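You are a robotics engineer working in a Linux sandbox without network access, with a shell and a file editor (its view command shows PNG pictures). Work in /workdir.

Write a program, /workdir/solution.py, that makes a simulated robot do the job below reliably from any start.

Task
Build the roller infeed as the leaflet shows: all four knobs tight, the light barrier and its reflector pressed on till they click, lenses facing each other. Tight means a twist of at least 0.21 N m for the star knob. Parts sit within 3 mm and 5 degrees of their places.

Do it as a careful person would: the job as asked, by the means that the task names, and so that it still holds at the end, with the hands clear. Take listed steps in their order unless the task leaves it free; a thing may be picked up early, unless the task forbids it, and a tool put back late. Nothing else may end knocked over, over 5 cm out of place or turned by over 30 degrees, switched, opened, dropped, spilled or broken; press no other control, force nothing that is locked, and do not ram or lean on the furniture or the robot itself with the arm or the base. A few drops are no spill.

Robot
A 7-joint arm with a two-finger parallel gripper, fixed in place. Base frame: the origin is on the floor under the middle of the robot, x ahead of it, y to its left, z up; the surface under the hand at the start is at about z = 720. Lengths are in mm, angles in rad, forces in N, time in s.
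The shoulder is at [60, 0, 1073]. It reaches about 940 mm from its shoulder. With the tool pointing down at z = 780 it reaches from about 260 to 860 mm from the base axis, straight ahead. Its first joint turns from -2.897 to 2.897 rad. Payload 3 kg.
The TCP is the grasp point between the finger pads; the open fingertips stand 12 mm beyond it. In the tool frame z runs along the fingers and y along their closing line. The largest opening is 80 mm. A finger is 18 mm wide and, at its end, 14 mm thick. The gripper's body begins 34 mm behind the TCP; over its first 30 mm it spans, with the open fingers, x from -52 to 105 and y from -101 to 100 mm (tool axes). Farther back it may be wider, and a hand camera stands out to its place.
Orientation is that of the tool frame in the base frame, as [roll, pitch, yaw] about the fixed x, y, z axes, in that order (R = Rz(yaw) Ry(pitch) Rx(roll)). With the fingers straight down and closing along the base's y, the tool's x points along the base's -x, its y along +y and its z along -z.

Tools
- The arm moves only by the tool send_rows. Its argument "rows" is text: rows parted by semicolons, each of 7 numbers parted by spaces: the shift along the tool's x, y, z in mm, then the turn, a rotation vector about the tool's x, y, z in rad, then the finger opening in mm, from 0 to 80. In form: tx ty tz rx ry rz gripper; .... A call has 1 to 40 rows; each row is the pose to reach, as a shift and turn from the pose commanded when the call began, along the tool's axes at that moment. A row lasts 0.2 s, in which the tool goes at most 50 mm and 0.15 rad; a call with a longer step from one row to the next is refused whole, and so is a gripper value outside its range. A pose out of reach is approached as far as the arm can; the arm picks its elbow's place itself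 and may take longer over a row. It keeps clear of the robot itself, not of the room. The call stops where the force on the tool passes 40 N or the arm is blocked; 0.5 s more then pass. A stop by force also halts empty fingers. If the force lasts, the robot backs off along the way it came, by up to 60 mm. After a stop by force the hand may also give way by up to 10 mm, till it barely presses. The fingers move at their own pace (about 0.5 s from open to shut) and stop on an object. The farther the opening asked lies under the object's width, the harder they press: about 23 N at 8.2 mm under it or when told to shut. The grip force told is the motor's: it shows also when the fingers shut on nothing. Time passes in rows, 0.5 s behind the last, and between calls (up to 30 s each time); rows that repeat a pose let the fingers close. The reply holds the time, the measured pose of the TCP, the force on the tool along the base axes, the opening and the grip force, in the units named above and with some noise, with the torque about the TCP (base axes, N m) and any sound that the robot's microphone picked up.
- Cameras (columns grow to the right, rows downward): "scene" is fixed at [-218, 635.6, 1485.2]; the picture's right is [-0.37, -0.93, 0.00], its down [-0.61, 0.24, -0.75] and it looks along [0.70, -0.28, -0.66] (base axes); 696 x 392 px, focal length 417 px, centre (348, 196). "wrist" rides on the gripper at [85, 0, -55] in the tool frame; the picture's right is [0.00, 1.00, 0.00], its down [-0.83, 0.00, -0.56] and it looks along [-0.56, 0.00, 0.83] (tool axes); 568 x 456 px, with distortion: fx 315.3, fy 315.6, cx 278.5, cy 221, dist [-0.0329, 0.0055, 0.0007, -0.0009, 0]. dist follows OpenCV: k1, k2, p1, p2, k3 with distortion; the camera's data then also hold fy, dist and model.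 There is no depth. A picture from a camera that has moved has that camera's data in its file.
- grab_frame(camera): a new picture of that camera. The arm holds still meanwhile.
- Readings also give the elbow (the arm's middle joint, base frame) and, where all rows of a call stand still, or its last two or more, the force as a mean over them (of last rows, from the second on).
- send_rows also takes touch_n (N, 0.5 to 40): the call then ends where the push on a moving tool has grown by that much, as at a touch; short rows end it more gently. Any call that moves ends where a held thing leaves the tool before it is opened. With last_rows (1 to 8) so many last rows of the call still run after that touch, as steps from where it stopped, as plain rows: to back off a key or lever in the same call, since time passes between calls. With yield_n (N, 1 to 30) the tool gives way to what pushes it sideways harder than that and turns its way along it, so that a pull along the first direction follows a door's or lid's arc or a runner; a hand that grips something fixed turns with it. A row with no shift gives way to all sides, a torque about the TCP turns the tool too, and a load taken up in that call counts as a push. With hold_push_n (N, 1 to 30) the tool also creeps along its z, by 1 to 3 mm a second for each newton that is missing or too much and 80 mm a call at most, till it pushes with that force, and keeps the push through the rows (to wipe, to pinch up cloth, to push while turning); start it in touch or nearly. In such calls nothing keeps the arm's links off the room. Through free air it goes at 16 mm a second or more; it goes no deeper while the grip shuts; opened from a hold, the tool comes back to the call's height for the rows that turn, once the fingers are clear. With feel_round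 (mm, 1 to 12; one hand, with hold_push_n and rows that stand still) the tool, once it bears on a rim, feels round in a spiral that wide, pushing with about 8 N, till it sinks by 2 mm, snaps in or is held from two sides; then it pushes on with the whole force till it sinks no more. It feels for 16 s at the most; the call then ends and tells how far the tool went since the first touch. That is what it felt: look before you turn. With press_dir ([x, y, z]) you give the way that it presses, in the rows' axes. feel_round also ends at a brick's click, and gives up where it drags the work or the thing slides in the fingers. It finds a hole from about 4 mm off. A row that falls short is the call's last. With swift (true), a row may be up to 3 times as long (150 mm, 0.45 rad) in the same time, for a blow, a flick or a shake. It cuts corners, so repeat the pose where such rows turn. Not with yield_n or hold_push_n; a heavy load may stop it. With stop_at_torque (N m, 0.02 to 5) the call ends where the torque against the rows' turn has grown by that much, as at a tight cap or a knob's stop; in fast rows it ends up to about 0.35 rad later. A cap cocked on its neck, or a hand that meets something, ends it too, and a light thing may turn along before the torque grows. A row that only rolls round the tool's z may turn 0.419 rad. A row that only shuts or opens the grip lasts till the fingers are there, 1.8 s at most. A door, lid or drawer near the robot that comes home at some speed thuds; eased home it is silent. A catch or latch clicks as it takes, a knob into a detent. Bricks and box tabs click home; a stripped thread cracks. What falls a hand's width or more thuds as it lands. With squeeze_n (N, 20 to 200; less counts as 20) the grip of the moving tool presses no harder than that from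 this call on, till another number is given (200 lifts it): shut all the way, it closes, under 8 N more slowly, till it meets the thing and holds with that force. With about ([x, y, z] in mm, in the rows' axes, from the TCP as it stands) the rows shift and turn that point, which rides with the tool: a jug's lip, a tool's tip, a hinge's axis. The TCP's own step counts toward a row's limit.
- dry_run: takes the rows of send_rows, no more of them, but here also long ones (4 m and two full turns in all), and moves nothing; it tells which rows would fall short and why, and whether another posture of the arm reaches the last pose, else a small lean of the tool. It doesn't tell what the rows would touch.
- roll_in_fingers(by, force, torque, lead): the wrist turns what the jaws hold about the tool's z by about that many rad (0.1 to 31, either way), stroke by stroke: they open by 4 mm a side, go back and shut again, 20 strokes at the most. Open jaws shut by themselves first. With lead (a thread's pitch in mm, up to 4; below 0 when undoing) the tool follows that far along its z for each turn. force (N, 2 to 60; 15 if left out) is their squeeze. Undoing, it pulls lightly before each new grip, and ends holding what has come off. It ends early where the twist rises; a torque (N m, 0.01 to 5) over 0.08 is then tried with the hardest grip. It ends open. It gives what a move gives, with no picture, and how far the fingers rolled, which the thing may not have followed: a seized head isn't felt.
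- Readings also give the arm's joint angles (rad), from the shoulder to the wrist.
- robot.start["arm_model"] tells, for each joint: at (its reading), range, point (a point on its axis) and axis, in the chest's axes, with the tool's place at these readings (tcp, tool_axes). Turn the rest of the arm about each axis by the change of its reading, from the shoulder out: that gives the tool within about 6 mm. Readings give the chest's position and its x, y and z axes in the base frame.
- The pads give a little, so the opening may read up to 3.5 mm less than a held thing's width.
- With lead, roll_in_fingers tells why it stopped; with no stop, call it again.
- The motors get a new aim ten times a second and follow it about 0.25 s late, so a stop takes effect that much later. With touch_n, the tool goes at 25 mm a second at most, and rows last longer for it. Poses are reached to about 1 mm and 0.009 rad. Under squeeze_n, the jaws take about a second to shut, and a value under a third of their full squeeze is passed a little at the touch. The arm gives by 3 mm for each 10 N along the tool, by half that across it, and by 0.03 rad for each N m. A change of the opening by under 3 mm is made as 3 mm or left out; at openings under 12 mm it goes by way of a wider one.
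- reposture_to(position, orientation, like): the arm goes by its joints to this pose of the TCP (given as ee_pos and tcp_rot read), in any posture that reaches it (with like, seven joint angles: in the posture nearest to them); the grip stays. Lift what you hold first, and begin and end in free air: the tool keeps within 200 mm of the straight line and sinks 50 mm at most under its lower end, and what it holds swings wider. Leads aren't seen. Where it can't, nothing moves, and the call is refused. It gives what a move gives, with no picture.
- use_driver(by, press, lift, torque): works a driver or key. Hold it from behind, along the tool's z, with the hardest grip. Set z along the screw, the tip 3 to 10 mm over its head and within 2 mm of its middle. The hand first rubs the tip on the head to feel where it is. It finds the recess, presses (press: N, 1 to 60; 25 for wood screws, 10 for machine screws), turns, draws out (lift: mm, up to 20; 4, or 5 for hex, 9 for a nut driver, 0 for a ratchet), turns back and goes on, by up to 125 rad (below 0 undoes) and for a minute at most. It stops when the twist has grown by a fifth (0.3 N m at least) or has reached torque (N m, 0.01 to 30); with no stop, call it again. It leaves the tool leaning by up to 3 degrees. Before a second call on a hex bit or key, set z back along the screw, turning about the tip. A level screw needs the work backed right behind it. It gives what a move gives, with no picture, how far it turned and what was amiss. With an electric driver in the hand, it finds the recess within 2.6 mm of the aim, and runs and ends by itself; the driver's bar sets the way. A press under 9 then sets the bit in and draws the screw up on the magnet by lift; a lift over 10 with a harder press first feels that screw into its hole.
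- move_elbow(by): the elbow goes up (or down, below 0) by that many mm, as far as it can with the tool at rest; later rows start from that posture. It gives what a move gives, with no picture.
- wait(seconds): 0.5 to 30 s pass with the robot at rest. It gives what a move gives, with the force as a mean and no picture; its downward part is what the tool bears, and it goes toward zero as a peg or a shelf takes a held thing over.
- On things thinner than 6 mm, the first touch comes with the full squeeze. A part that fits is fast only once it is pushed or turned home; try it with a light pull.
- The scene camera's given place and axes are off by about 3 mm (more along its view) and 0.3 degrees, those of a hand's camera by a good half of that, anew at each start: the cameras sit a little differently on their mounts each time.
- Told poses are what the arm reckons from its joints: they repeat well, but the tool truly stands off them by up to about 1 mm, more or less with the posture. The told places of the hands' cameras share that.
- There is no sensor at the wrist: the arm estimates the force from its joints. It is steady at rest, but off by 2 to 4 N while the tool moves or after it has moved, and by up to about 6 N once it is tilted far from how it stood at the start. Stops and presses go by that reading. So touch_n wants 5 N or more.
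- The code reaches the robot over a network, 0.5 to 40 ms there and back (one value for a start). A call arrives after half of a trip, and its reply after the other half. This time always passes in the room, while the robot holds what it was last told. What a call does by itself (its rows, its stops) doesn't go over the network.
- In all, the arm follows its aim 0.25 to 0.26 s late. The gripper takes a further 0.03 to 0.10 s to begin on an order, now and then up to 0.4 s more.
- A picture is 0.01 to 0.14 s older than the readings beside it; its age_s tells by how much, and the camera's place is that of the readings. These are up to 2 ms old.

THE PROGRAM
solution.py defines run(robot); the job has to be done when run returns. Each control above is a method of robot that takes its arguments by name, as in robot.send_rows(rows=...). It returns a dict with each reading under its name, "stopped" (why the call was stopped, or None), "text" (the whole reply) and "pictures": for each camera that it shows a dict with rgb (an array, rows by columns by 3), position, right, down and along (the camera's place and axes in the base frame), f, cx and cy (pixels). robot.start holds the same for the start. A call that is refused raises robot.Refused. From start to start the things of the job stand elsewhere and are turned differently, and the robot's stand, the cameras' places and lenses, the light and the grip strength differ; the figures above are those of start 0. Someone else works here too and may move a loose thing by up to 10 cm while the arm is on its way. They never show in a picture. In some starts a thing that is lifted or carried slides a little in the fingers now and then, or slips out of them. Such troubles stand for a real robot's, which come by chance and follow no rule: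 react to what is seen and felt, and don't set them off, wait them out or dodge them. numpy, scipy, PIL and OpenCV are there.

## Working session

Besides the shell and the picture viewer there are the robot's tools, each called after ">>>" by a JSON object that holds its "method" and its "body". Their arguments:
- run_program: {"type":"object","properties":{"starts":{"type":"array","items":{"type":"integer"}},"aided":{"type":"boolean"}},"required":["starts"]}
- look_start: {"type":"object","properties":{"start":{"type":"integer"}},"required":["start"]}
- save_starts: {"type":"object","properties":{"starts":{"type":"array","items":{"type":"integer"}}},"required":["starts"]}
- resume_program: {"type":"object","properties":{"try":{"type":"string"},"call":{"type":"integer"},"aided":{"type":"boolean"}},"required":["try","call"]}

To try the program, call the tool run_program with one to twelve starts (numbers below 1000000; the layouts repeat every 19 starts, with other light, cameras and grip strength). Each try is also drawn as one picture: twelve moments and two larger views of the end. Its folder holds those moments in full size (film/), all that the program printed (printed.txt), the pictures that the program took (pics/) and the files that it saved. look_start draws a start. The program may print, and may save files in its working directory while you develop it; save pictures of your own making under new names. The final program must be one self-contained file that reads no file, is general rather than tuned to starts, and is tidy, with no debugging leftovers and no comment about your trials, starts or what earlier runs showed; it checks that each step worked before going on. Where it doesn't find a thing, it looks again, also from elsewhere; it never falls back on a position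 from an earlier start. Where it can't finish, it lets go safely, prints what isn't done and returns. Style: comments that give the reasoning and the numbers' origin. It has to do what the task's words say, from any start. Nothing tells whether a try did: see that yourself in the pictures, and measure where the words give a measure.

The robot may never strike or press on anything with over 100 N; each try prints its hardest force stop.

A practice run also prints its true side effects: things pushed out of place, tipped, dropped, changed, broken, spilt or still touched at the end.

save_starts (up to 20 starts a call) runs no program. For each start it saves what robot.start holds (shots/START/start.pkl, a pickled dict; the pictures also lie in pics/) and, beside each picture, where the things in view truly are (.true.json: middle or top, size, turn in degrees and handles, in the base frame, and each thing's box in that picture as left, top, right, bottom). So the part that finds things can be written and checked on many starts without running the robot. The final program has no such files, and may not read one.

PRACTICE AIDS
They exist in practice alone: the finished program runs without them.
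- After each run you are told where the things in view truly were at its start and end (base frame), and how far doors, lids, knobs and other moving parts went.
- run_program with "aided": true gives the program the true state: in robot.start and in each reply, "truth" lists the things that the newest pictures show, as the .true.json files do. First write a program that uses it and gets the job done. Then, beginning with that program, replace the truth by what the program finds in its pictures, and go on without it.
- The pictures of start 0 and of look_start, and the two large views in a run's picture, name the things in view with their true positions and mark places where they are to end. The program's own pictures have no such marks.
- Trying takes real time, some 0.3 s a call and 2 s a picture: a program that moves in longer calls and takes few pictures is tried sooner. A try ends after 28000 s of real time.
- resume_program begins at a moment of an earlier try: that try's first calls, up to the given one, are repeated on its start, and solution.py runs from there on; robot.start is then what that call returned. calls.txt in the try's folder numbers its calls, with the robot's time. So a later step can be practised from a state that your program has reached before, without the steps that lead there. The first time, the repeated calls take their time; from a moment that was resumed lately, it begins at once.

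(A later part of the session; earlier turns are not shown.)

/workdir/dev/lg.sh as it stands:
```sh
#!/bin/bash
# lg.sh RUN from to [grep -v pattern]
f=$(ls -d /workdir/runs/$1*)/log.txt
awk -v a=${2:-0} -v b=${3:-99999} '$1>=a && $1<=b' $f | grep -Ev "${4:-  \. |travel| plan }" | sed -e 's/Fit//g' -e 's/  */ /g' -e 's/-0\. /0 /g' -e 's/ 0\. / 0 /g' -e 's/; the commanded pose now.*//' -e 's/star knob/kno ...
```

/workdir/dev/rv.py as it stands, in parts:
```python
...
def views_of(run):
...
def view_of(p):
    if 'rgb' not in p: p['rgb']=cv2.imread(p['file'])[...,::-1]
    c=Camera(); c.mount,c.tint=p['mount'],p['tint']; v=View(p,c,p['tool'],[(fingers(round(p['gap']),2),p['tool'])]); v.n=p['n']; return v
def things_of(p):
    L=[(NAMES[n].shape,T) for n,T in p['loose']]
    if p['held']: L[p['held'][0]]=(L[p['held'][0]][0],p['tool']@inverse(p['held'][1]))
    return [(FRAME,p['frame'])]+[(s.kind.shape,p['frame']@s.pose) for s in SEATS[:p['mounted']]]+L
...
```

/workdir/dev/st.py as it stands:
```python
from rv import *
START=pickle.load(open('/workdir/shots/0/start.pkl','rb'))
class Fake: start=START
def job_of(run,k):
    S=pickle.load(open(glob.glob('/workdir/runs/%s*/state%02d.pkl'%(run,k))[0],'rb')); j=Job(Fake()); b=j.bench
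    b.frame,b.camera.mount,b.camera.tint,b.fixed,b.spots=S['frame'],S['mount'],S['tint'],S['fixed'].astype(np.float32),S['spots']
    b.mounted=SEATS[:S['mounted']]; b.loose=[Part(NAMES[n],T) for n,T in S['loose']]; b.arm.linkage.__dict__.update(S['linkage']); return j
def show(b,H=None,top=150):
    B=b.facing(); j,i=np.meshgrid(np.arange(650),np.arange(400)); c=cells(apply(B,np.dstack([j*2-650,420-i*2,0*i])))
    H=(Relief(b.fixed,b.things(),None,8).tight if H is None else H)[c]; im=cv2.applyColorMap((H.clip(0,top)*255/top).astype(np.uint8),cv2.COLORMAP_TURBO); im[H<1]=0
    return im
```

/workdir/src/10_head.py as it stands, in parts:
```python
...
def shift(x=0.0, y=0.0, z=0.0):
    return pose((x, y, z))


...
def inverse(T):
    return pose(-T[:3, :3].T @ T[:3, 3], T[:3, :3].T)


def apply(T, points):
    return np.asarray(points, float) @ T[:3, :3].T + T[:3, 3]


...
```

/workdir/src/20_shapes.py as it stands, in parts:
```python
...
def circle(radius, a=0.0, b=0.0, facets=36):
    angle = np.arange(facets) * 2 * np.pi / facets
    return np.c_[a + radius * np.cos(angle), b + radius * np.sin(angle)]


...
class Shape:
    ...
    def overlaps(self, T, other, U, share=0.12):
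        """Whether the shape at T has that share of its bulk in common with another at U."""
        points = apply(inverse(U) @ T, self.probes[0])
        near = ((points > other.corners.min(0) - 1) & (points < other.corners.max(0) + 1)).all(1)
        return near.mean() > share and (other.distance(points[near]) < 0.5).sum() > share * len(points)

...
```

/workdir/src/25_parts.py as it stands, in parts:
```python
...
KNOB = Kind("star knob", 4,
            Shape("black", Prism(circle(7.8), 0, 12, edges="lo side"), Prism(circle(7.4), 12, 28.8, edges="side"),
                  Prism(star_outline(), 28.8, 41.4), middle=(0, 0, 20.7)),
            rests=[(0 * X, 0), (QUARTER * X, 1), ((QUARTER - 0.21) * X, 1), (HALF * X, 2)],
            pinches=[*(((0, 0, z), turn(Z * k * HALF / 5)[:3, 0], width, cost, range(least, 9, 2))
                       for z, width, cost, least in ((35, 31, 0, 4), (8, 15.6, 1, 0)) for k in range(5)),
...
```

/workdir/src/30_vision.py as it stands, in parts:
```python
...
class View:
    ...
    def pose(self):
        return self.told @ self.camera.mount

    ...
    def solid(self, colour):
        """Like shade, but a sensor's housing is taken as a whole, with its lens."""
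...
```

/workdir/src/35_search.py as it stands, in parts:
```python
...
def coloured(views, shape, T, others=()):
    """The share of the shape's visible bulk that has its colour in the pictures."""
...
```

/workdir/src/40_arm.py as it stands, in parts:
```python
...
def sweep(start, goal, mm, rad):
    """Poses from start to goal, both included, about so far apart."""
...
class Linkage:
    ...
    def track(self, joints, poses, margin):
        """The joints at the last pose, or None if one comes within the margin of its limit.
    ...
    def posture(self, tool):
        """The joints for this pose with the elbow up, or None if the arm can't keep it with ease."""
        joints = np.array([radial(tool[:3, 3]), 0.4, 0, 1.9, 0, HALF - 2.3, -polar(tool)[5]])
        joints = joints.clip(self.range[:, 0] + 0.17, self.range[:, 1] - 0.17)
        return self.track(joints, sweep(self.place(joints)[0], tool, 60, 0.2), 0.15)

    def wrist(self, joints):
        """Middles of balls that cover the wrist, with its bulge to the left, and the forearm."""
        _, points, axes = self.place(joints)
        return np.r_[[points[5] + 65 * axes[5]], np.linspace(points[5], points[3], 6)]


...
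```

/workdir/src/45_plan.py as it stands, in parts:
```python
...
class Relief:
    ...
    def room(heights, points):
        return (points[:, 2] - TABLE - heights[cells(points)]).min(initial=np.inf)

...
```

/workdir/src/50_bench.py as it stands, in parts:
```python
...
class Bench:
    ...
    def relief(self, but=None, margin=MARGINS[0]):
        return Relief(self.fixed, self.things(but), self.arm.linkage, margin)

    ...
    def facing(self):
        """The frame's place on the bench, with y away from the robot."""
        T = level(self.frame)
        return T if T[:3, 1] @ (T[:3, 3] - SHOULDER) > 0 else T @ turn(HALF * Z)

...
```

```bash
cd /workdir/dev; cat > t72.py <<'EOF'
from st import *
j=job_of('047_start138',11); b=j.bench; L=b.arm.linkage; r=b.relief()
A=views_of('047_start138'); t0=A[467]['tool']
print(L.points.round(), L.axes.round(2), L.at)
q=L.posture(t0); print('canon',q)
# drifted start: third joint 0.65
goal=pose([576.58,43.51,773.96],Rotation.from_rotvec([2.24,-0.94,1.29]).as_matrix())
qc=L.posture(goal); print('goal canon',qc, L.wrist(qc).round(), r.room(r.wide,L.wrist(qc)))
view=A[465]['tool']; q=L.posture(view); start=shift(575.3,22.8,752.6)@pose(axes=t0[:3,:3])
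q=L.track(q,sweep(view,t0,10,0.05)+sweep(t0,start,10,0.05),0); print('start',q)
for T in sweep(start,goal,20,0.12):
    q=L.track(q,[T],0); w=L.wrist(q); print(q.round(2), w[:3].round().tolist(), round(r.room(r.wide,w)))
im=show(b,top=120); B=b.facing()
for s in L.wrist(q):
    p=apply(inverse(B),s); cv2.circle(im,(int((p[0]+650)/2),int((420-p[1])/2)),30,(255,255,255),1)
cv2.imwrite('/workdir/v/a.png',cv2.resize(im,None,fx=1.6,fy=1.6))
EOF
python t72.py
```

```text
[[  60.    0. 1073.]
 [  60.    0. 1073.]
 [  28.  -36. 1385.]
 [  82.   25. 1398.]
 [ 317.  287. 1223.]
 [ 317.  287. 1223.]
 [ 376.  352. 1116.]] [[ 0.    0.    1.  ]
 [-0.74  0.67  0.  ]
 [-0.1  -0.11  0.99]
 [-0.74  0.67 -0.  ]
 [ 0.52  0.58 -0.62]
 [-0.74  0.67  0.  ]
 [ 0.    0.   -1.  ]] [ 0.84 -0.15  0.    2.4   0.    0.9   0.84]
canon [-0.52  0.55  0.45  2.3   0.86  0.38 -2.24]
goal canon [ 1.15  0.83 -0.85  2.28 -1.63  0.43 -0.19] [[ 420.   89.  942.]
 [ 470.  129.  953.]
 [ 421.  148. 1011.]
 [ 372.  166. 1070.]
 [ 324.  184. 1129.]
 [ 275.  203. 1188.]
 [ 226.  221. 1246.]] 221.97837203712788
start [-0.62  0.65  0.58  2.29  0.72  0.28 -2.14]
[-0.62  0.65  0.58  2.29  0.72  0.28 -2.14] [[533.0, 19.0, 983.0], [487.0, -18.0, 955.0], [447.0, -35.0, 1021.0]] 205
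[-0.58  0.64  0.58  2.33  0.7   0.17 -2.17] [[522.0, 40.0, 981.0], [477.0, 0.0, 955.0], [440.0, -19.0, 1021.0]] 204
[-0.52  0.62  0.56  2.36  0.67  0.06 -2.19] [[509.0, 60.0, 977.0], [467.0, 17.0, 952.0], [432.0, -3.0, 1020.0]] 209
[-0.44  0.61  0.51  2.38  0.64 -0.04 -2.2 ] [[496.0, 80.0, 970.0], [457.0, 32.0, 948.0], [424.0, 13.0, 1017.0]] 228
[-0.33  0.59  0.43  2.4   0.62 -0.13 -2.2 ] [[482.0, 98.0, 961.0], [447.0, 47.0, 942.0], [417.0, 29.0, 1012.0]] 222
[-0.18  0.58  0.33  2.42  0.61 -0.21 -2.21] [[470.0, 115.0, 950.0], [438.0, 60.0, 935.0], [410.0, 45.0, 1007.0]] 215
[-0.01  0.58  0.2   2.43  0.63 -0.27 -2.23] [[460.0, 131.0, 938.0], [430.0, 74.0, 927.0], [404.0, 62.0, 1000.0]] 207
[ 0.16  0.59  0.07  2.42  0.68 -0.33 -2.27] [[452.0, 147.0, 925.0], [424.0, 89.0, 918.0], [399.0, 80.0, 992.0]] 198
[ 0.34  0.62 -0.05  2.42  0.76 -0.38 -2.33] [[447.0, 162.0, 911.0], [418.0, 104.0, 908.0], [394.0, 99.0, 983.0]] 145
[ 0.5   0.67 -0.17  2.4   0.85 -0.41 -2.4 ] [[443.0, 177.0, 896.0], [414.0, 119.0, 897.0], [390.0, 118.0, 972.0]] 100
[ 0.65  0.73 -0.27  2.37  0.94 -0.44 -2.47] [[441.0, 190.0, 880.0], [410.0, 133.0, 884.0], [385.0, 136.0, 959.0]] 84
[ 0.8   0.8  -0.36  2.34  1.06 -0.46 -2.56] [[440.0, 203.0, 864.0], [408.0, 147.0, 870.0], [381.0, 153.0, 944.0]] 67
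[ 0.94  0.89 -0.45  2.3   1.19 -0.45 -2.65] [[441.0, 214.0, 847.0], [407.0, 160.0, 855.0], [378.0, 171.0, 927.0]] 50
[ 1.08  1.   -0.54  2.25  1.36 -0.43 -2.79] [[447.0, 226.0, 830.0], [408.0, 175.0, 838.0], [375.0, 189.0, 907.0]] 34
[ 1.18  1.11 -0.61  2.16  1.61 -0.42 -3.02] [[461.0, 241.0, 818.0], [417.0, 193.0, 820.0], [378.0, 209.0, 886.0]] 21
[ 1.16  1.16 -0.58  2.08  1.74 -0.52 -3.21] [[473.0, 251.0, 805.0], [425.0, 207.0, 802.0], [386.0, 220.0, 868.0]] 9
```

```bash
cd /workdir; W=200 dev/lg.sh 047_start131 338 793 "travel| plan |  \. " | head -60; W=200 dev/lg.sh 047_start131 1029 1101 "travel| plan |XXX" | grep -A12 "lower.*11" | head -60
```

```text
518 see_star [knob@[433. 536.7 790.9] seat9] -> 0.22 [(0.24/133) (0.78/127)]x6 yaw 54 truth off [ 1. -0.3 -0.1] yaw 144.0 tilt 0
524 see_star [knob@[432.9 536.6 790.6] seat9] -> -0.08 [(0.63/126) (0.18/140)]x6 yaw 42 truth off [ 0.9 -0.4 -0.4] yaw 131.0 tilt 0
525 === FILL seat10 knob
528 confirm [knob@[497.2 -2. 734.1] [v528]] -> True [(0.83/92) (0.87/91)]x15 moved [ 0.27 0 -0.67 0 0 0. ] truth off [-0.8 2. -0.9] yaw 131.0 tilt 90
530 confirm [knob@[497.3 -2.3 734.6] [v528 v530]] -> True [(0.90/183) (0.98/90)]x15 moved [-0.02 0.48 0.29 0 0 0 ] truth off [-0.7 1.7 -0.4] yaw 131.0 tilt 90
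533 lift [14 Move(hold [ 0 5.2 38. 1.58 -1.58 0.91] w31 take 47.0 leave 47 goal [520. 70. 720. 0 0. -1.38] lean 60 stop)] -> True 
535 see_hold [v535]  [(0.98/55) (0.99/91)]x2 slid [-0.35 0.65 -0.54 0 0. 0 ] truth off [-0.2 0.1 -0.5] yaw 12.0 tilt 1
537 see_hold [v537]  [(0.98/56) (1.00/88)]x2 slid [-0.26 -0.12 -0.44 0 0 0 ] truth off [-0.4 0.8 -0.9] yaw 12.0 tilt 1
539 lower [[520. 70. 720. 0 0. -1.38] 1.50]  off [ 0.73 -0.06 -0.59 0 0 0.01]
542 confirm [knob@[520.1 70.2 740.7] [v542]] -> True [(0.99/90) (0.98/91)]x13 moved [-0.15 0.1 0 0 0 0.01] truth off [ 0.1 1.2 -0.3] yaw 12.0 tilt 0
545 confirm [knob@[518.9 70.3 740.7] [v545]] -> True [(0.92/84) (0.88/86)]x13 moved [-0.32 -1.13 0 0 0 0 ] truth off [-1.1 1.3 -0.3] yaw 12.0 tilt 0
547 confirm [knob@[519.2 70.5 740.7] [v545 v547]] -> True [(0.86/207) (0.88/121)]x13 moved [-0.18 0.33 0 0 0 0 ] truth off [-0.8 1.5 -0.3] yaw 12.0 tilt 0
550 lift [14 Move(hold [ 0 0. 39. 2.8 -1.43 0 ] w31 take 47.0 leave 47 goal [525.42 430.26 769.91 0 0 -0.85] lean 0 SEAT)] -> True 
550 free_turn [knob@[519.2 70.5 740.7] seat10] -> [2.00 1.85 1.69 1.53] 16
552 see_hold [v552]  [(0.76/125) (0.78/127)]x16 slid [-0.16 -0.12 -0.26 0 0 0 ] truth off [-0.8 0.4 -0.5] yaw 78.0 tilt 0
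552 frame_in [v552] -> [445.96 403.5 720.75 0 0 -0.86] [(0.76/903) (0.76/903)]x1 d [-0.45 -0.47 0.77 2.83 -0.75 -2.36]
554 see_hold [v554]  [(0.78/127) (0.80/127)]x16 slid [ 0.17 -0.18 0.14 0 0. 0 ] truth off [-0.3 -0.3 -0.6] yaw 78.0 tilt 0
554 frame_in [v554] -> [446.1 403.38 720.7 0 0 -0.86] [(0.80/836) (0.80/836)]x1 d [-0.27 -0.45 0.71 1.19 -2.15 -1.8 ]
556 lower [[524.84 430.07 770.78 0 0 -0.2 ] 6.50]  off [ 0.14 0.22 5.04 0 0.01 0 ]
558 start_thread [[524.84 430.07 770.78 0 0 -0.2 ] [2.00 1.85 1.69 1.53]] -> True 
561 confirm [knob@[525.5 430. 795.8] [v561]] -> True [(0.84/119) (0.84/119)]x11 moved [ 0.09 -1.01 -0.12 -0.01 -0.02 -0.02] truth off [-0.5 2. -0.2] yaw -57.0 tilt 0
561 free_turn [knob@[525.5 430. 795.8] seat10] -> [2.00 1.85 1.69 1.53] 16
563 see_star [knob@[525.3 430.3 796.1] seat10] -> 5.46 [(0.79/134) (0.81/134)]x6 yaw 69 truth off [-0.7 2.3 0.1] yaw -57.0 tilt 0
626 see_star [knob@[525. 430.1 793.9] seat10] -> 3.34 [(0.73/146) (0.72/146)]x6 yaw 42 truth off [ 0 1.1 -0.1] yaw -156.0 tilt 0
632 see_star [knob@[525.4 430.4 793.7] seat10] -> 3.14 [(0.77/133) (0.75/133)]x6 yaw 2 truth off [ 1.4 0.4 -0.3] yaw 164.0 tilt 0
708 see_star [knob@[525.4 430. 791.1] seat10] -> 0.50 [(0.76/144) (0.78/145)]x6 yaw 65 truth off [0.4 1. 0.1] yaw -132.0 tilt 0
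714 see_star [knob@[525.4 430. 791.1] seat10] RAISED Setback("it isn't on its stud") [(0.75/125) (0.25/147) (0.77/124) (0.77/124)]
724 confirm [knob@[525.4 430.1 791.1] [v724 v719 v721]] -> True [(0.89/202) (0.85/66)]x11 moved [ 0.02 0.09 0 0 0 -0.05] truth off [0.4 1.1 0.1] yaw -136.0 tilt 0
724 confirm [knob@[581.4 50.7 734.1] [v719]] -> True [(0.93/27) (0.93/27)]x15 moved [-0.44 0 -0.16 0 0.01 0 ] truth off [ 0.4 0.7 -0.9] yaw -3.0 tilt 90
724 confirm [knob@[531.7 171.1 734.1] [v719]] -> True [(0.85/34) (0.82/34)]x15 moved [ 0.29 0 -0.62 0 -0.01 0 ] truth off [-0.3 2.1 -0.9] yaw 71.0 tilt 90
724 confirm [light barrier@[782.2 235. 729.7] [v719]] -> True [(0.93/30) (0.97/29)]x13 moved [ 0.11 0 0.19 0 0. 0 ] truth off [ 0.2 1. -0.3] yaw -157.0 tilt 90
724 review [[v719 v721 v724]]  5
724 find_missing [[v719 v721 v724] [[525.46 430.26 720. 0 0. 0 ] [480 480 72]]] -> True missing []; last [('light barrier@[782.2 235. 729.7]', array([-0., 1., -0.]), 'truth off [ 0.2 1. -0.3] yaw -157
724 search [[525.46 430.26 811.91]]  
724 free_turn [knob@[525.4 430.1 791.1] seat10] -> [2.00 1.85 1.69 1.53] 16
726 see_star [knob@[525.2 430.3 790.7] seat10] -> 0.09 [(0.85/118) (0.80/123)]x6 yaw 62 truth off [ 0.2 1.3 -0.3] yaw -136.0 tilt 0
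734 see_star [knob@[525.3 430.1 790.7] seat10] -> 0.09 [(0.78/128) (0.81/130)]x6 yaw 62 truth off [ 0.3 1.1 -0.3] yaw -136.0 tilt 0
740 see_star [knob@[525.3 430.1 790.7] seat10] RAISED Setback("it isn't on its stud") [(0.80/126) (0.21/156) (0.79/125) (0.78/125)]
750 confirm [knob@[525.5 430.2 790.7] [v750 v745 v747]] -> True [(0.86/197) (0.92/60)]x11 moved [ 0.14 0.2 0 0. 0 -0.01] truth off [ 0.5 1.2 -0.3] yaw -137.0 tilt 0
750 confirm [reflector@[382.3 66.2 727.8] [v750]] -> True [(0.96/24) (0.96/24)]x13 moved [-0.47 0 -0.23 0 0. 0 ] truth off [ 0.3 0.2 -0.2] yaw -46.0 tilt 90
750 review [[v745 v747 v750]]  5
750 find_missing [[v745 v747 v750] [[525.39 430.47 720. 0 0. 0 ] [480 480 72]]] -> True missing []; last [('light barrier@[782.2 235. 729.7]', array([-0., 1., -0.]), 'truth off [ 0.2 1. -0.3] yaw -157
750 search [[525.39 430.47 811.92]]  
750 free_turn [knob@[525.5 430.2 790.7] seat10] -> [2.00 1.85 1.69 1.53] 16
752 see_star [knob@[525.2 430.3 790.9] seat10] -> 0.29 [(0.31/131) (0.85/125)]x6 yaw 61 truth off [ 0.2 1.3 -0.1] yaw -137.0 tilt 0
760 see_star [knob@[525.2 430.2 791. ] seat10] -> 0.39 [(0.23/128) (0.75/142)]x6 yaw 61 truth off [0.2 1.2 0 ] yaw -137.0 tilt 0
766 see_star [knob@[525.2 430.2 791. ] seat10] RAISED Setback("it isn't on its stud") [(0.82/127) (0.28/138) (0.82/126) (0.82/127)]
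776 confirm [knob@[525.3 430.1 791. ] [v773 v776 v771]] -> True [(0.88/198) (0.87/70)]x11 moved [ 0.07 -0.04 0 0 0. -0.01] truth off [0.3 1.1 0 ] yaw -138.0 tilt 0
776 confirm [knob@[581.4 50.5 734.1] [v771]] -> True [(0.93/30) (0.93/30)]x15 moved [ 0.33 0 -0.03 0 0 0 ] truth off [ 0.4 0.5 -0.9] yaw -3.0 tilt 90
776 confirm [knob@[531.5 169.9 734.1] [v771 v776]] -> True [(0.91/67) (0.95/44)]x15 moved [ 0.09 0 1.21 0 0. 0 ] truth off [-0.5 0.9 -0.9] yaw 71.0 tilt 90
776 confirm [light barrier@[782.3 234.7 729.8] [v771]] -> True [(0.90/31) (0.90/30)]x13 moved [-0.11 0 -0.25 0 0. 0 ] truth off [ 0.3 0.7 -0.2] yaw -157.0 tilt 90
776 review [[v771 v773 v776]]  5
776 find_missing [[v771 v773 v776] [[525.35 430.48 720. 0 0. 0 ] [480 480 72]]] -> True missing []; last [('light barrier@[782.3 234.7 729.8]', array([-0., 1., -0.]), 'truth off [ 0.3 0.7 -0.2] yaw -1
776 search [[525.35 430.48 811.94]]  
776 free_turn [knob@[525.3 430.1 791. ] seat10] -> [2.00 1.85 1.69 1.53] 16
778 see_star [knob@[525.4 430.7 790.7] seat10] -> -0.01 [(0.14/118) (0.79/115)]x6 yaw 60 truth off [ 0.4 1.7 -0.3] yaw -138.0 tilt 0
786 see_star [knob@[525.3 430.1 790.9] seat10] -> 0.21 [(0.21/159) (0.77/155)]x6 yaw 60 truth off [ 0.3 1.1 -0.1] yaw -138.0 tilt 0
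792 see_star [knob@[525.3 429.6 791.1] seat10] -> 0.44 [(0.25/125) (0.74/141)]x6 yaw 59 truth off [0.3 0.6 0.1] yaw -138.0 tilt 0
793 === FILL seat11 knob
```

```bash
cd /workdir/dev; cat > t73.py <<'EOF'
from st import *
A=views_of('047_start131'); ims=[]
for n in (708,714,740,766):
    p=A[n]; v=view_of(p); th=things_of(p); k=min(range(len(th)),key=lambda i:np.linalg.norm(th[i][1][:3,3]-[525,430,770])); T=th[k][1]; others=th[:k]+th[k+1:]
    print(n, coloured([v],KNOB.shape,T,others), [KNOB.shape.overlaps(T,*t,share=0.25) for t in others].count(True))
    ims.append(np.vstack([v.rgb[...,::-1].astype(np.uint8), np.dstack([v.solid('black')*255]*3).astype(np.uint8)]))
cv2.imwrite('/workdir/v/a.png',cv2.resize(np.hstack(ims),None,fx=0.8,fy=0.8))
EOF
python t73.py; cd ..; W=220 dev/lg.sh 047_start131 1029 1101 "travel| plan |confirm|review" | tail -48 | head -40
```

```text
708 0.76328125 0
714 0.34679583476058073 0
740 0.35381550665782846 0
766 0.47918592061867693 0
1504 repo 1 [473.1, 95.5, 844.4] F [-1.2, 0.8, 1.3] Tz -0.02 gap 42.1 q3 -0.08 
1504 send 3 [473.0, 95.9, 844.4] F [-2.0, 0.4, 0.4] Tz 0.04 gap 80.0 q3 -0.08 
1505 [reflector@[489.3 100.2 740.7] v1068]  turned [0. 0 0.]
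1506 send 3 [488.9, 100.2, 788.5] F [-1.1, 0.1, 1.8] Tz 0.15 gap 42.0 q3 0.01 
1507 send 9 {'touch_n': 8} [489.7, 100.3, 753.2] F [-1.0, 0.6, 2.2] Tz -0.03 gap 42.0 q3 0.00 
1508 send 3 {'squeeze_n': 200} [489.7, 100.4, 753.2] F [-1.1, 0.6, 2.2] Tz -0.02 gap 25.6 q3 0.00 
1508 send 4 {'touch_n': 12} [489.8, 100.5, 767.8] F [-0.8, 0.7, 0.2] Tz -0.12 gap 25.6 q3 0.01 
1508 [14 Move(hold [ 0 0. 33.5 2.22 2.22 0 ] w26 take 41.7 leave 35.7 goal [583.61 366.42 765.92 0 0. 2.29] lean 0 SEAT)] -> True 
1510 send 18 [582.5, 366.3, 822.6] F [-1.8, 1.4, 2.4] Tz -0.07 gap 25.6 q3 0.14 
1511 [v1075]  [(1.00/73) (0.96/76)]x2 slid [-0.61 0.48 -0.8 0 0.01 0 ] truth off [ 0.6 1.1 -0.1] yaw -49.0 tilt 0
1511 [v1075] -> [445.67 403.45 720.78 0 0 -0.86] [(0.80/582) (0.80/582)]x1 d [-0.34 -0.89 0.74 2.96 -2.12 -0.25]
1512 send 3 {'touch_n': 15} [581.7, 366.1, 814.6] F [-0.5, 0.6, 2.2] Tz 0.13 gap 25.6 q3 0.14 
1513 [v1077]  [(1.00/75) (1.00/77)]x2 slid [ 0.45 -0.01 0.53 0 0 0. ] truth off [0.5 1.6 0.4] yaw -49.0 tilt 0
1513 [v1077] -> [445.6 403.25 720.65 0 0 -0.86] [(0.76/570) (0.76/570)]x1 d [-0.24 -1.07 0.61 3.65 -2.1 -1.25]
1514 send 2 {'touch_n': 15} [581.8, 365.2, 815.5] F [-0.3, 1.6, 0.9] Tz 0.07 gap 25.6 q3 0.14 
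1516 send 11 {'touch_n': 6} [583.0, 365.8, 808.4] F [1.9, 2.4, 0.0] Tz 0.11 gap 25.6 q3 0.14 stopped in row 6: touch
1516 [[582.4 365.69 767.07 0 0 2.28] 11]  off [ 0.1 -0.89 8.39 0 0 0 ]
1540 send 3 {'hold_push_n': 22, 'feel_round': 3} [583.5, 366.2, 799.9] F [7.6, -8.8, 7.3] Tz 0.15 gap 25.6 q3 0.14 
1540 [22] -> False 
1540 [32] RAISED Refused('32 is not a number from 1 to 30') []
1542 send 7 [578.4, 370.2, 818.0] F [0.2, 0.6, 0.6] Tz -0.06 gap 25.6 q3 0.16 
1542 [v1082]  [(0.96/74) (0.99/74)]x2 slid [-0.23 -0.47 -0.35 0 -0.01 0 ] truth off [0.7 0.6 0.2] yaw -49.0 tilt 1
1543 [v1082] -> [445.78 403.44 720.61 0 0 -0.86] [(0.71/608) (0.71/608)]x1 d [-0.27 -0.81 0.57 3.89 -2.46 -1.27]
1544 send 2 {'touch_n': 15} [582.1, 365.4, 814.3] F [-1.9, 1.3, 0.8] Tz -0.02 gap 25.6 q3 0.15 
1544 [v1084]  [(1.00/74) (1.00/75)]x2 slid [-0.1 0.12 -0.16 0 -0.01 0 ] truth off [0.5 0.9 0.6] yaw -49.0 tilt 1
1545 [v1084] -> [445.73 403.46 720.68 0 0 -0.86] [(0.72/574) (0.72/574)]x1 d [-0.31 -0.84 0.64 3.66 -2.02 -1.02]
1545 send 2 {'touch_n': 15} [582.2, 365.3, 814.2] F [-1.4, 0.1, 1.8] Tz 0.0 gap 25.6 q3 0.15 
1547 send 12 {'touch_n': 6} [582.9, 365.9, 801.0] F [3.3, 3.2, -0.2] Tz -0.01 gap 25.6 q3 0.14 stopped in row 9: touch
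1547 [[582.54 365.93 767.09 0 0 2.28] 11]  off [-0.01 -0.89 1.49 0 0 0 ]
1572 send 3 {'hold_push_n': 22, 'feel_round': 3} [584.2, 365.8, 799.8] F [-4.2, -4.8, 10.1] Tz -0.01 gap 25.6 q3 0.15 
1572 [22] -> False 
1572 [32] RAISED Refused('32 is not a number from 1 to 30') []
1575 send 18 [454.8, 271.5, 1075.5] F [-2.2, 0.0, 0.6] Tz -0.01 gap 25.6 q3 0.20 
1577 send 11 [315.6, 403.5, 1079.8] F [-0.2, 0.0, 0.2] Tz -0.02 gap 25.6 q3 0.39 
1581 send 21 [584.9, 368.3, 822.4] F [-0.2, 1.0, 1.6] Tz 0.07 gap 25.6 q3 0.18 
1582 [v1093]  [(0.95/73) (0.96/74)]x2 slid [-0.19 0.56 -0.31 0 -0.01 0 ] truth off [0.1 1.4 0 ] yaw -49.0 tilt 2
1582 [v1093] -> [445.69 403.48 720.67 0 0 -0.86] [(0.72/560) (0.72/560)]x1 d [-0.16 -0.73 0.63 3.64 -2.43 2.53]
1583 send 3 {'touch_n': 15} [582.0, 365.7, 815.0] F [-0.7, 0.8, 0.9] Tz 0.04 gap 25.6 q3 0.18 
1583 [v1095]  [(0.99/71) (0.99/74)]x2 slid [-0.12 -0.28 -0.22 0 -0.01 0 ] truth off [ 0.6 1.7 -0.1] yaw -49.0 tilt 2
1584 [v1095] -> [445.71 403.45 720.93 0 0 -0.86] [(0.74/577) (0.74/577)]x1 d [-0.13 -0.72 0.89 3.11 -3.01 2.13]
```

View /workdir/v/a.png

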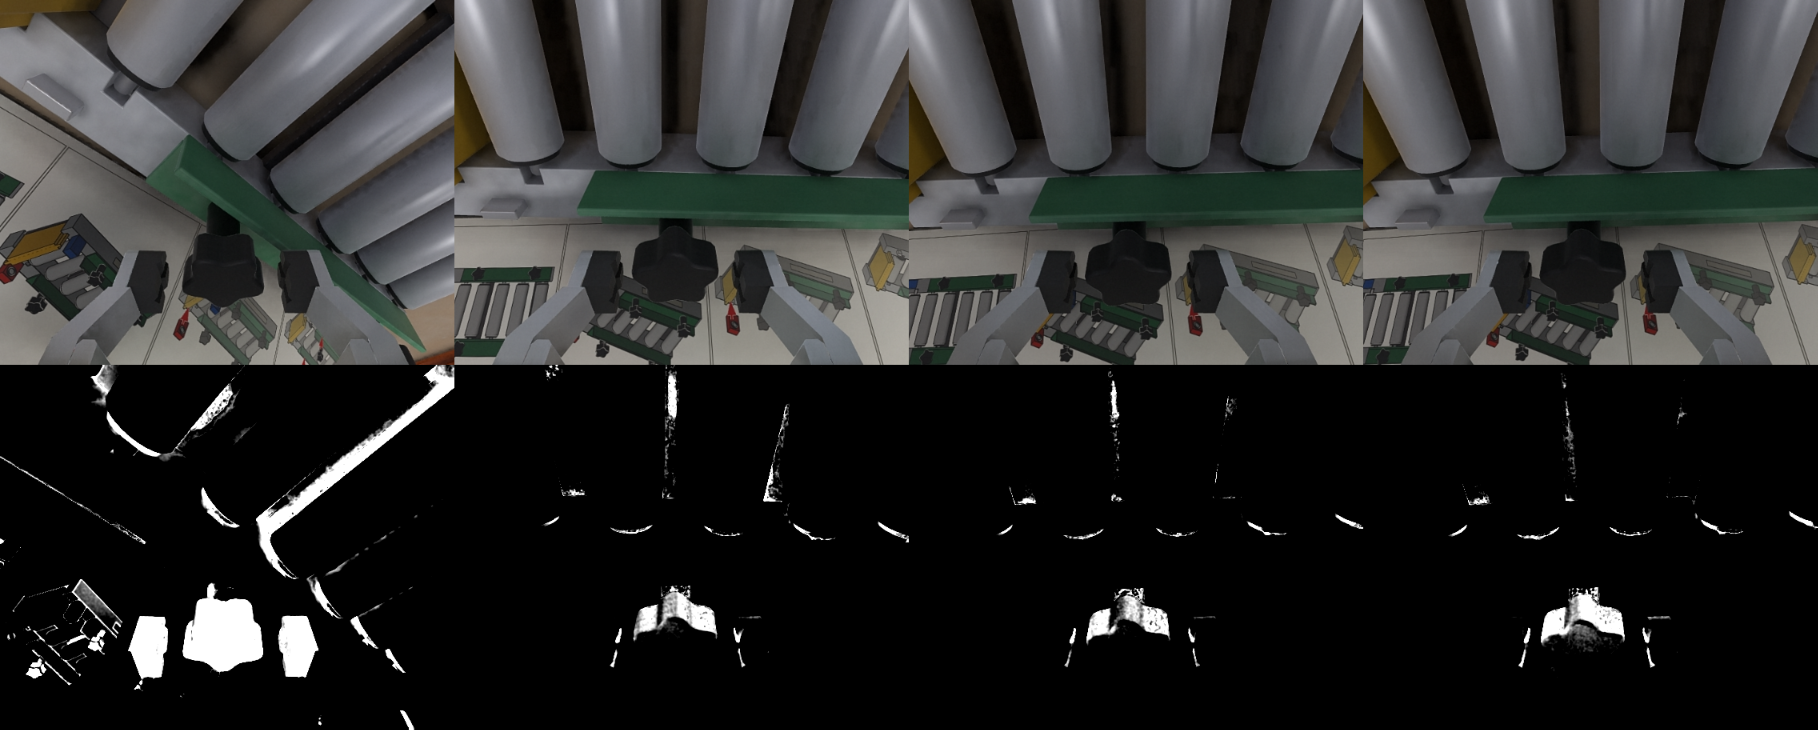

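```bash
cd /workdir; for d in runs/04[567]_*; do grep -B2 "feel_round" $d/log.txt | grep -E "lower|feel_round" | sed -e 's/  */ /g' | awk -v d=${d:5} '{print d, $0}' | sed -e 's/lower.*off/off/' -e "s/{'hold_push_n'://" -e "s/'feel_round': 3}//" -e 's/Tz.*q3 [-0-9.]*//' | cut -c1-200; done | awk '/ off /{o=$0; sub(/.*off/,"",o); next}{print substr($0,1,170), "|", o}' | head -70
```

```text
045_start116  721 984 1458 . send 3  22,  [332.6, 467.0, 799.2] F [-1.4, 0.9, 1.9]  heard: snap stopped in row 3: it sank and bears again, or is held from two sides; the  |  [-0.2 0.68 1.74 -0.01 0. 0. ]
045_start116  757 1015 1524 . send 3  22,  [449.1, 575.6, 799.0] F [1.0, -0.2, 1.6]  heard: snap stopped in row 3: it sank and bears again, or is held from two sides; the |  [ 0.04 -0.87 3.3 -0. 0. 0. ]
045_start117  188 328 309 . send 3  10,  [587.9, 250.8, 785.4] F [0.0, -1.3, 0.5]  stopped in row 3: it sank and bears again, or is held from two sides; the commanded pos |  [-0.73 0.53 31.66 -0. 0. -0. ]
045_start117  208 355 345 . send 3  10,  [505.3, 420.5, 794.6] F [0.7, -0.2, 2.5]  stopped in row 3: it sank and bears again, or is held from two sides; the commanded pos |  [ 0.37 0.94 10.71 0.01 0. 0. ]
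045_start117  682 908 1399 . send 3  22,  [628.2, 324.2, 799.3] F [1.3, 1.4, -0.7]  heard: snap stopped in row 3: it sank and bears again, or is held from two sides; the  |  [-0.51 0.15 1.57 -0. 0. 0. ]
045_start117  719 933 1460 . send 3  22,  [516.5, 212.6, 799.4] F [1.2, 2.0, 1.4]  heard: snap stopped in row 3: it sank and bears again, or is held from two sides; the c |  [ 0.65 -0.19 9.96 0. 0. -0. ]
045_start118  188 319 314 . send 3  10,  [541.4, 314.4, 784.5] F [1.5, -2.3, -0.6]  stopped in row 3: it sank and bears again, or is held from two sides; the commanded po |  [-0.27 -0.25 32.05 -0. 0. 0. ]
045_start118  753 981 1501 . send 3  22,  [574.2, 390.9, 799.8] F [1.0, -0.6, 1.2]  heard: snap stopped in row 3: it sank and bears again, or is held from two sides; the  |  [-0.02 0.16 1.62 0. -0. 0. ]
045_start118  805 1014 1572 . send 3  22,  [474.9, 268.6, 799.6] F [1.3, -2.0, 0.6]  heard: snap stopped in row 3: it sank and bears again, or is held from two sides; the |  [-0.05 0.55 12.42 -0. 0. -0. ]
045_start119  801 1027 1551 . send 3  22,  [585.9, 347.5, 798.7] F [-0.4, 2.0, 1.4]  heard: snap stopped in row 3: it sank and bears again, or is held from two sides; the |  [ 0.29 -0.05 9.81 0. -0. 0. ]
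045_start119  889 1095 1720 . send 3  22,  [461.8, 250.0, 799.1] F [-1.4, 0.0, 2.6]  heard: snap stopped in row 3: it sank and bears again, or is held from two sides; the |  [ 0.01 0.73 1.9 -0. -0. -0. ]
045_start120  655 924 1373 . send 3  22,  [622.0, 350.8, 799.5] F [-1.5, -2.3, 1.8]  heard: snap stopped in row 3: it sank and bears again, or is held from two sides; the |  [-0.11 -0.07 1.99 -0. 0. -0. ]
045_start120  709 960 1458 . send 3  22,  [511.5, 238.9, 799.0] F [-2.7, -2.1, 2.1]  heard: snap stopped in row 3: it sank and bears again, or is held from two sides; the |  [ 0.85 0.73 10.01 0. 0. -0. ]
045_start121  738 932 1418 . send 3  22,  [723.4, 358.1, 799.3] F [3.1, 2.8, -0.9]  heard: snap stopped in row 3: it sank and bears again, or is held from two sides; the  |  [ 0.21 0.34 1.71 0. -0. -0. ]
045_start121  787 967 1501 . send 3  22,  [603.9, 255.0, 799.2] F [-1.5, -0.1, 1.7]  heard: snap stopped in row 3: it sank and bears again, or is held from two sides; the |  [ 0.4 0.18 9.71 -0. -0. -0. ]
045_start122  711 972 1446 . send 3  22,  [247.8, -605.8, 799.5] F [0.7, 0.6, -0.3]  heard: snap stopped in row 3: it sank and bears again, or is held from two sides; the |  [-0.05 0.01 1.78 -0. 0. -0. ]
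045_start122  749 1005 1520 . send 3  22,  [149.2, -482.2, 799.3] F [0.7, 1.9, 2.0]  heard: snap stopped in row 3: it sank and bears again, or is held from two sides; the |  [0.23 0.41 2.69 0. 0. 0. ]
046_start123  254 373 432 . send 3  10,  [374.1, -566.8, 785.7] F [0.9, 2.1, 0.4]  stops so far: 2, the hardest at 40 N stopped in row 3: it sank and bears again, or is h |  [ 0. -0.72 7.75 -0. -0. -0. ]
046_start124  708 1152 1467 . send 3  22,  [390.9, 423.1, 799.1] F [0.9, 2.8, 0.4]  heard: snap stopped in row 3: it sank and bears again, or is held from two sides; the  |  [-0.13 0.38 1.35 0. -0. -0. ]
046_start124  757 1216 1563 . send 3  22,  [520.5, 512.0, 799.2] F [0.1, 0.5, 0.5]  heard: snap stopped in row 3: it sank and bears again, or is held from two sides; the  |  [ 0.03 -0.54 0.76 0. 0. 0. ]
046_start125  208 337 341 . send 3  10,  [478.7, 415.0, 798.3] F [-1.3, -1.4, 6.5]   |  [-0.65 -0.03 9.96 0. -0. 0. ]
046_start125  217 364 368 . send 3  10,  [480.4, 413.0, 798.0] F [-2.3, 1.8, 7.5]   |  [ 0.08 0.61 10.05 -0. 0. -0.01]
046_start125  232 400 406 . send 3  10,  [481.7, 414.4, 798.3] F [0.1, 0.7, 6.4]   |  [-0.3 -0.71 9.9 -0. 0. 0. ]
046_start125  752 1214 1488 . send 3  22,  [687.8, 382.6, 799.1] F [1.0, 0.8, -0.5]  heard: snap stopped in row 3: it sank and bears again, or is held from two sides; the |  [-0.28 0.14 10.28 -0. -0. -0. ]
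046_start125  807 1274 1570 . send 3  22,  [569.3, 278.8, 799.0] F [-0.7, 1.0, 2.4]  heard: snap stopped in row 3: it sank and bears again, or is held from two sides; the |  [-0.15 0.32 10.1 0. -0. 0. ]
046_start126  735 1140 1448 . send 3  22,  [695.1, 412.4, 799.1] F [1.5, -0.3, -0.8]  heard: snap stopped in row 3: it sank and bears again, or is held from two sides; th |  [ 0.66 0.07 1.97 0. 0. -0. ]
046_start126  773 1188 1511 . send 3  22,  [589.7, 295.4, 799.6] F [1.4, -0.4, -0.1]  heard: snap stopped in row 3: it sank and bears again, or is held from two sides; th |  [ 0.2 0.24 1.78 -0. -0. -0. ]
046_start127  773 1205 1554 . send 3  22,  [636.1, 275.6, 799.4] F [-0.2, -0.1, 2.2]  heard: snap stopped in row 3: it sank and bears again, or is held from two sides; th |  [-0.43 -0.15 2.41 -0. -0. -0. ]
046_start127  819 1257 1637 . send 3  22,  [526.9, 162.6, 800.0] F [-1.5, 1.6, 1.5]  heard: snap stopped in row 3: it sank and bears again, or is held from two sides; the |  [ 0.22 0.42 1.73 -0. -0. -0. ]
046_start128  702 1110 1409 . send 3  22,  [598.1, 461.4, 799.4] F [3.1, 1.0, 1.4]  heard: snap stopped in row 3: it sank and bears again, or is held from two sides; the  |  [ 0.2 0.04 10.11 -0. 0. -0. ]
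046_start128  739 1154 1468 . send 3  22,  [484.0, 353.6, 799.3] F [1.7, 0.6, 0.7]  heard: snap stopped in row 3: it sank and bears again, or is held from two sides; the  |  [-0.19 0.52 12.19 -0. 0. -0. ]
046_start129  223 342 359 . send 3  10,  [381.4, 433.8, 786.2] F [0.1, -0.5, -1.0]  stopped in row 3: it sank and bears again, or is held from two sides; the commanded po |  [ 0.5 -0.38 9.76 -0. -0. 0. ]
046_start129  691 1062 1376 . send 3  22,  [588.9, 424.5, 799.2] F [-0.5, -1.9, 2.4]  heard: snap stopped in row 3: it sank and bears again, or is held from two sides; th |  [ 0.95 -0.08 11.2 -0. -0. 0. ]
046_start129  744 1120 1458 . send 3  22,  [479.9, 311.4, 799.4] F [-0.5, -1.6, 2.5]  heard: snap stopped in row 3: it sank and bears again, or is held from two sides; th |  [ 0.05 -0.29 9.23 -0. 0.01 0. ]
046_start130  700 1070 1427 . send 3  22,  [634.0, 460.1, 799.4] F [2.7, -0.7, 0.8]  heard: snap stopped in row 3: it sank and bears again, or is held from two sides; the |  [-0.45 -0.69 10.61 0. 0.01 -0. ]
046_start130  753 1135 1514 . send 3  22,  [530.2, 339.5, 799.9] F [-0.2, 0.2, -1.0]  heard: snap stopped in row 3: it sank and bears again, or is held from two sides; th |  [-0.08 -0.16 9.99 0. -0. -0. ]
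047_start131 1080 1540 1830 . send 3  22,  [583.5, 366.2, 799.9] F [7.6, -8.8, 7.3]   |  [ 0.1 -0.89 8.39 -0. -0. 0. ]
047_start131 1087 1572 1854 . send 3  22,  [584.2, 365.8, 799.8] F [-4.2, -4.8, 10.1]   |  [-0.01 -0.89 1.49 0. -0. 0. ]
047_start131 1098 1597 1878 . send 3  22,  [583.9, 366.1, 798.4] F [-1.8, 0.2, 3.3]  heard: snap stopped in row 3: it sank and bears again, or is held from two sides; the |  [-0.12 -1.18 1.89 -0.01 -0. 0. ]
047_start131 1162 1664 1989 . send 3  22,  [463.5, 262.1, 799.9] F [-0.5, 2.6, -1.6]  heard: snap stopped in row 3: it sank and bears again, or is held from two sides; th |  [0.31 0.2 2.29 0. 0. 0. ]
047_start132  808 1459 1650 . send 3  22,  [715.6, 365.1, 799.3] F [1.1, 1.1, 0.2]  heard: snap stopped in row 3: it sank and bears again, or is held from two sides; the  |  [ 0.14 -0.6 6.05 0. -0. 0. ]
047_start132  880 1530 1774 . send 3  22,  [596.5, 256.9, 799.2] F [-1.8, -2.3, 2.0]  heard: snap stopped in row 3: it sank and bears again, or is held from two sides; th |  [ 0.18 -0.34 9.29 0. 0. -0. ]
047_start133  718 1277 1487 . send 3  22,  [712.3, 366.2, 799.6] F [-0.8, -0.6, -0.2]  heard: snap stopped in row 3: it sank and bears again, or is held from two sides; t |  [ 0.27 0.08 10.02 0. -0. 0. ]
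047_start133  773 1331 1568 . send 3  22,  [601.7, 255.1, 799.8] F [-0.7, -1.9, -1.0]  heard: snap stopped in row 3: it sank and bears again, or is held from two sides; t |  [ 0.06 0.74 10.4 0. -0. 0. ]
047_start134  190 416 334 . send 3  10,  [665.6, 8.6, 787.9] F [-2.1, 0.2, 3.0]  stopped in row 3: it sank and bears again, or is held from two sides; the commanded pose  |  [-0.51 -0.34 10.07 0.01 0. 0. ]
047_start134  694 1276 1440 . send 3  22,  [679.7, -146.9, 799.3] F [1.6, -1.1, -1.4]  heard: snap stopped in row 3: it sank and bears again, or is held from two sides; t |  [ 0.07 0.63 9.88 -0. 0. 0. ]
047_start134  732 1319 1504 . send 3  22,  [521.5, -143.1, 799.1] F [0.7, -1.8, 2.6]  heard: snap stopped in row 3: it sank and bears again, or is held from two sides; th |  [ 0.12 -0.13 10.06 0. -0. -0. ]
047_start135  684 1285 1432 . send 3  22,  [333.1, 468.7, 798.8] F [0.1, 0.6, -0.3]  heard: snap stopped in row 3: it sank and bears again, or is held from two sides; the |  [ 0.16 0.99 1.48 0. 0. -0. ]
047_start135  720 1331 1497 . send 3  22,  [448.4, 575.4, 799.2] F [-1.2, -0.6, 0.6]  heard: snap stopped in row 3: it sank and bears again, or is held from two sides; th |  [-0.2 -1.36 0.52 -0. 0. 0. ]
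047_start136  182 398 323 . send 3  10,  [588.5, 251.0, 785.0] F [0.1, -0.9, 3.5]  stopped in row 3: it sank and bears again, or is held from two sides; the commanded pos |  [-0.51 0.17 32.43 0. 0. -0. ]
047_start136  691 1278 1446 . send 3  22,  [629.0, 324.9, 799.3] F [1.1, -0.3, -0.3]  heard: snap stopped in row 3: it sank and bears again, or is held from two sides; th |  [-0.05 0.14 1.57 -0. -0.01 -0. ]
047_start136  726 1320 1509 . send 3  22,  [516.9, 212.2, 799.7] F [0.0, -2.1, -0.3]  heard: snap stopped in row 3: it sank and bears again, or is held from two sides; th |  [ 0.08 -0.28 9.46 0. 0. 0. ]
047_start138  766 1357 1543 . send 3  22,  [588.7, 347.6, 799.2] F [-0.2, 1.1, 3.3]  heard: snap hardest press of base, trunk or arm so far: 33 N stops so far: 1 stopped  |  [-0.48 0.2 2.01 0. -0. -0. ]
047_start138  802 1401 1605 . send 3  22,  [464.8, 249.0, 799.5] F [0.2, -0.5, 3.2]  heard: snap hardest press of base, trunk or arm so far: 33 N stops so far: 1 stopped  |  [ 0.23 0.2 2.23 0. -0. 0. ]
```

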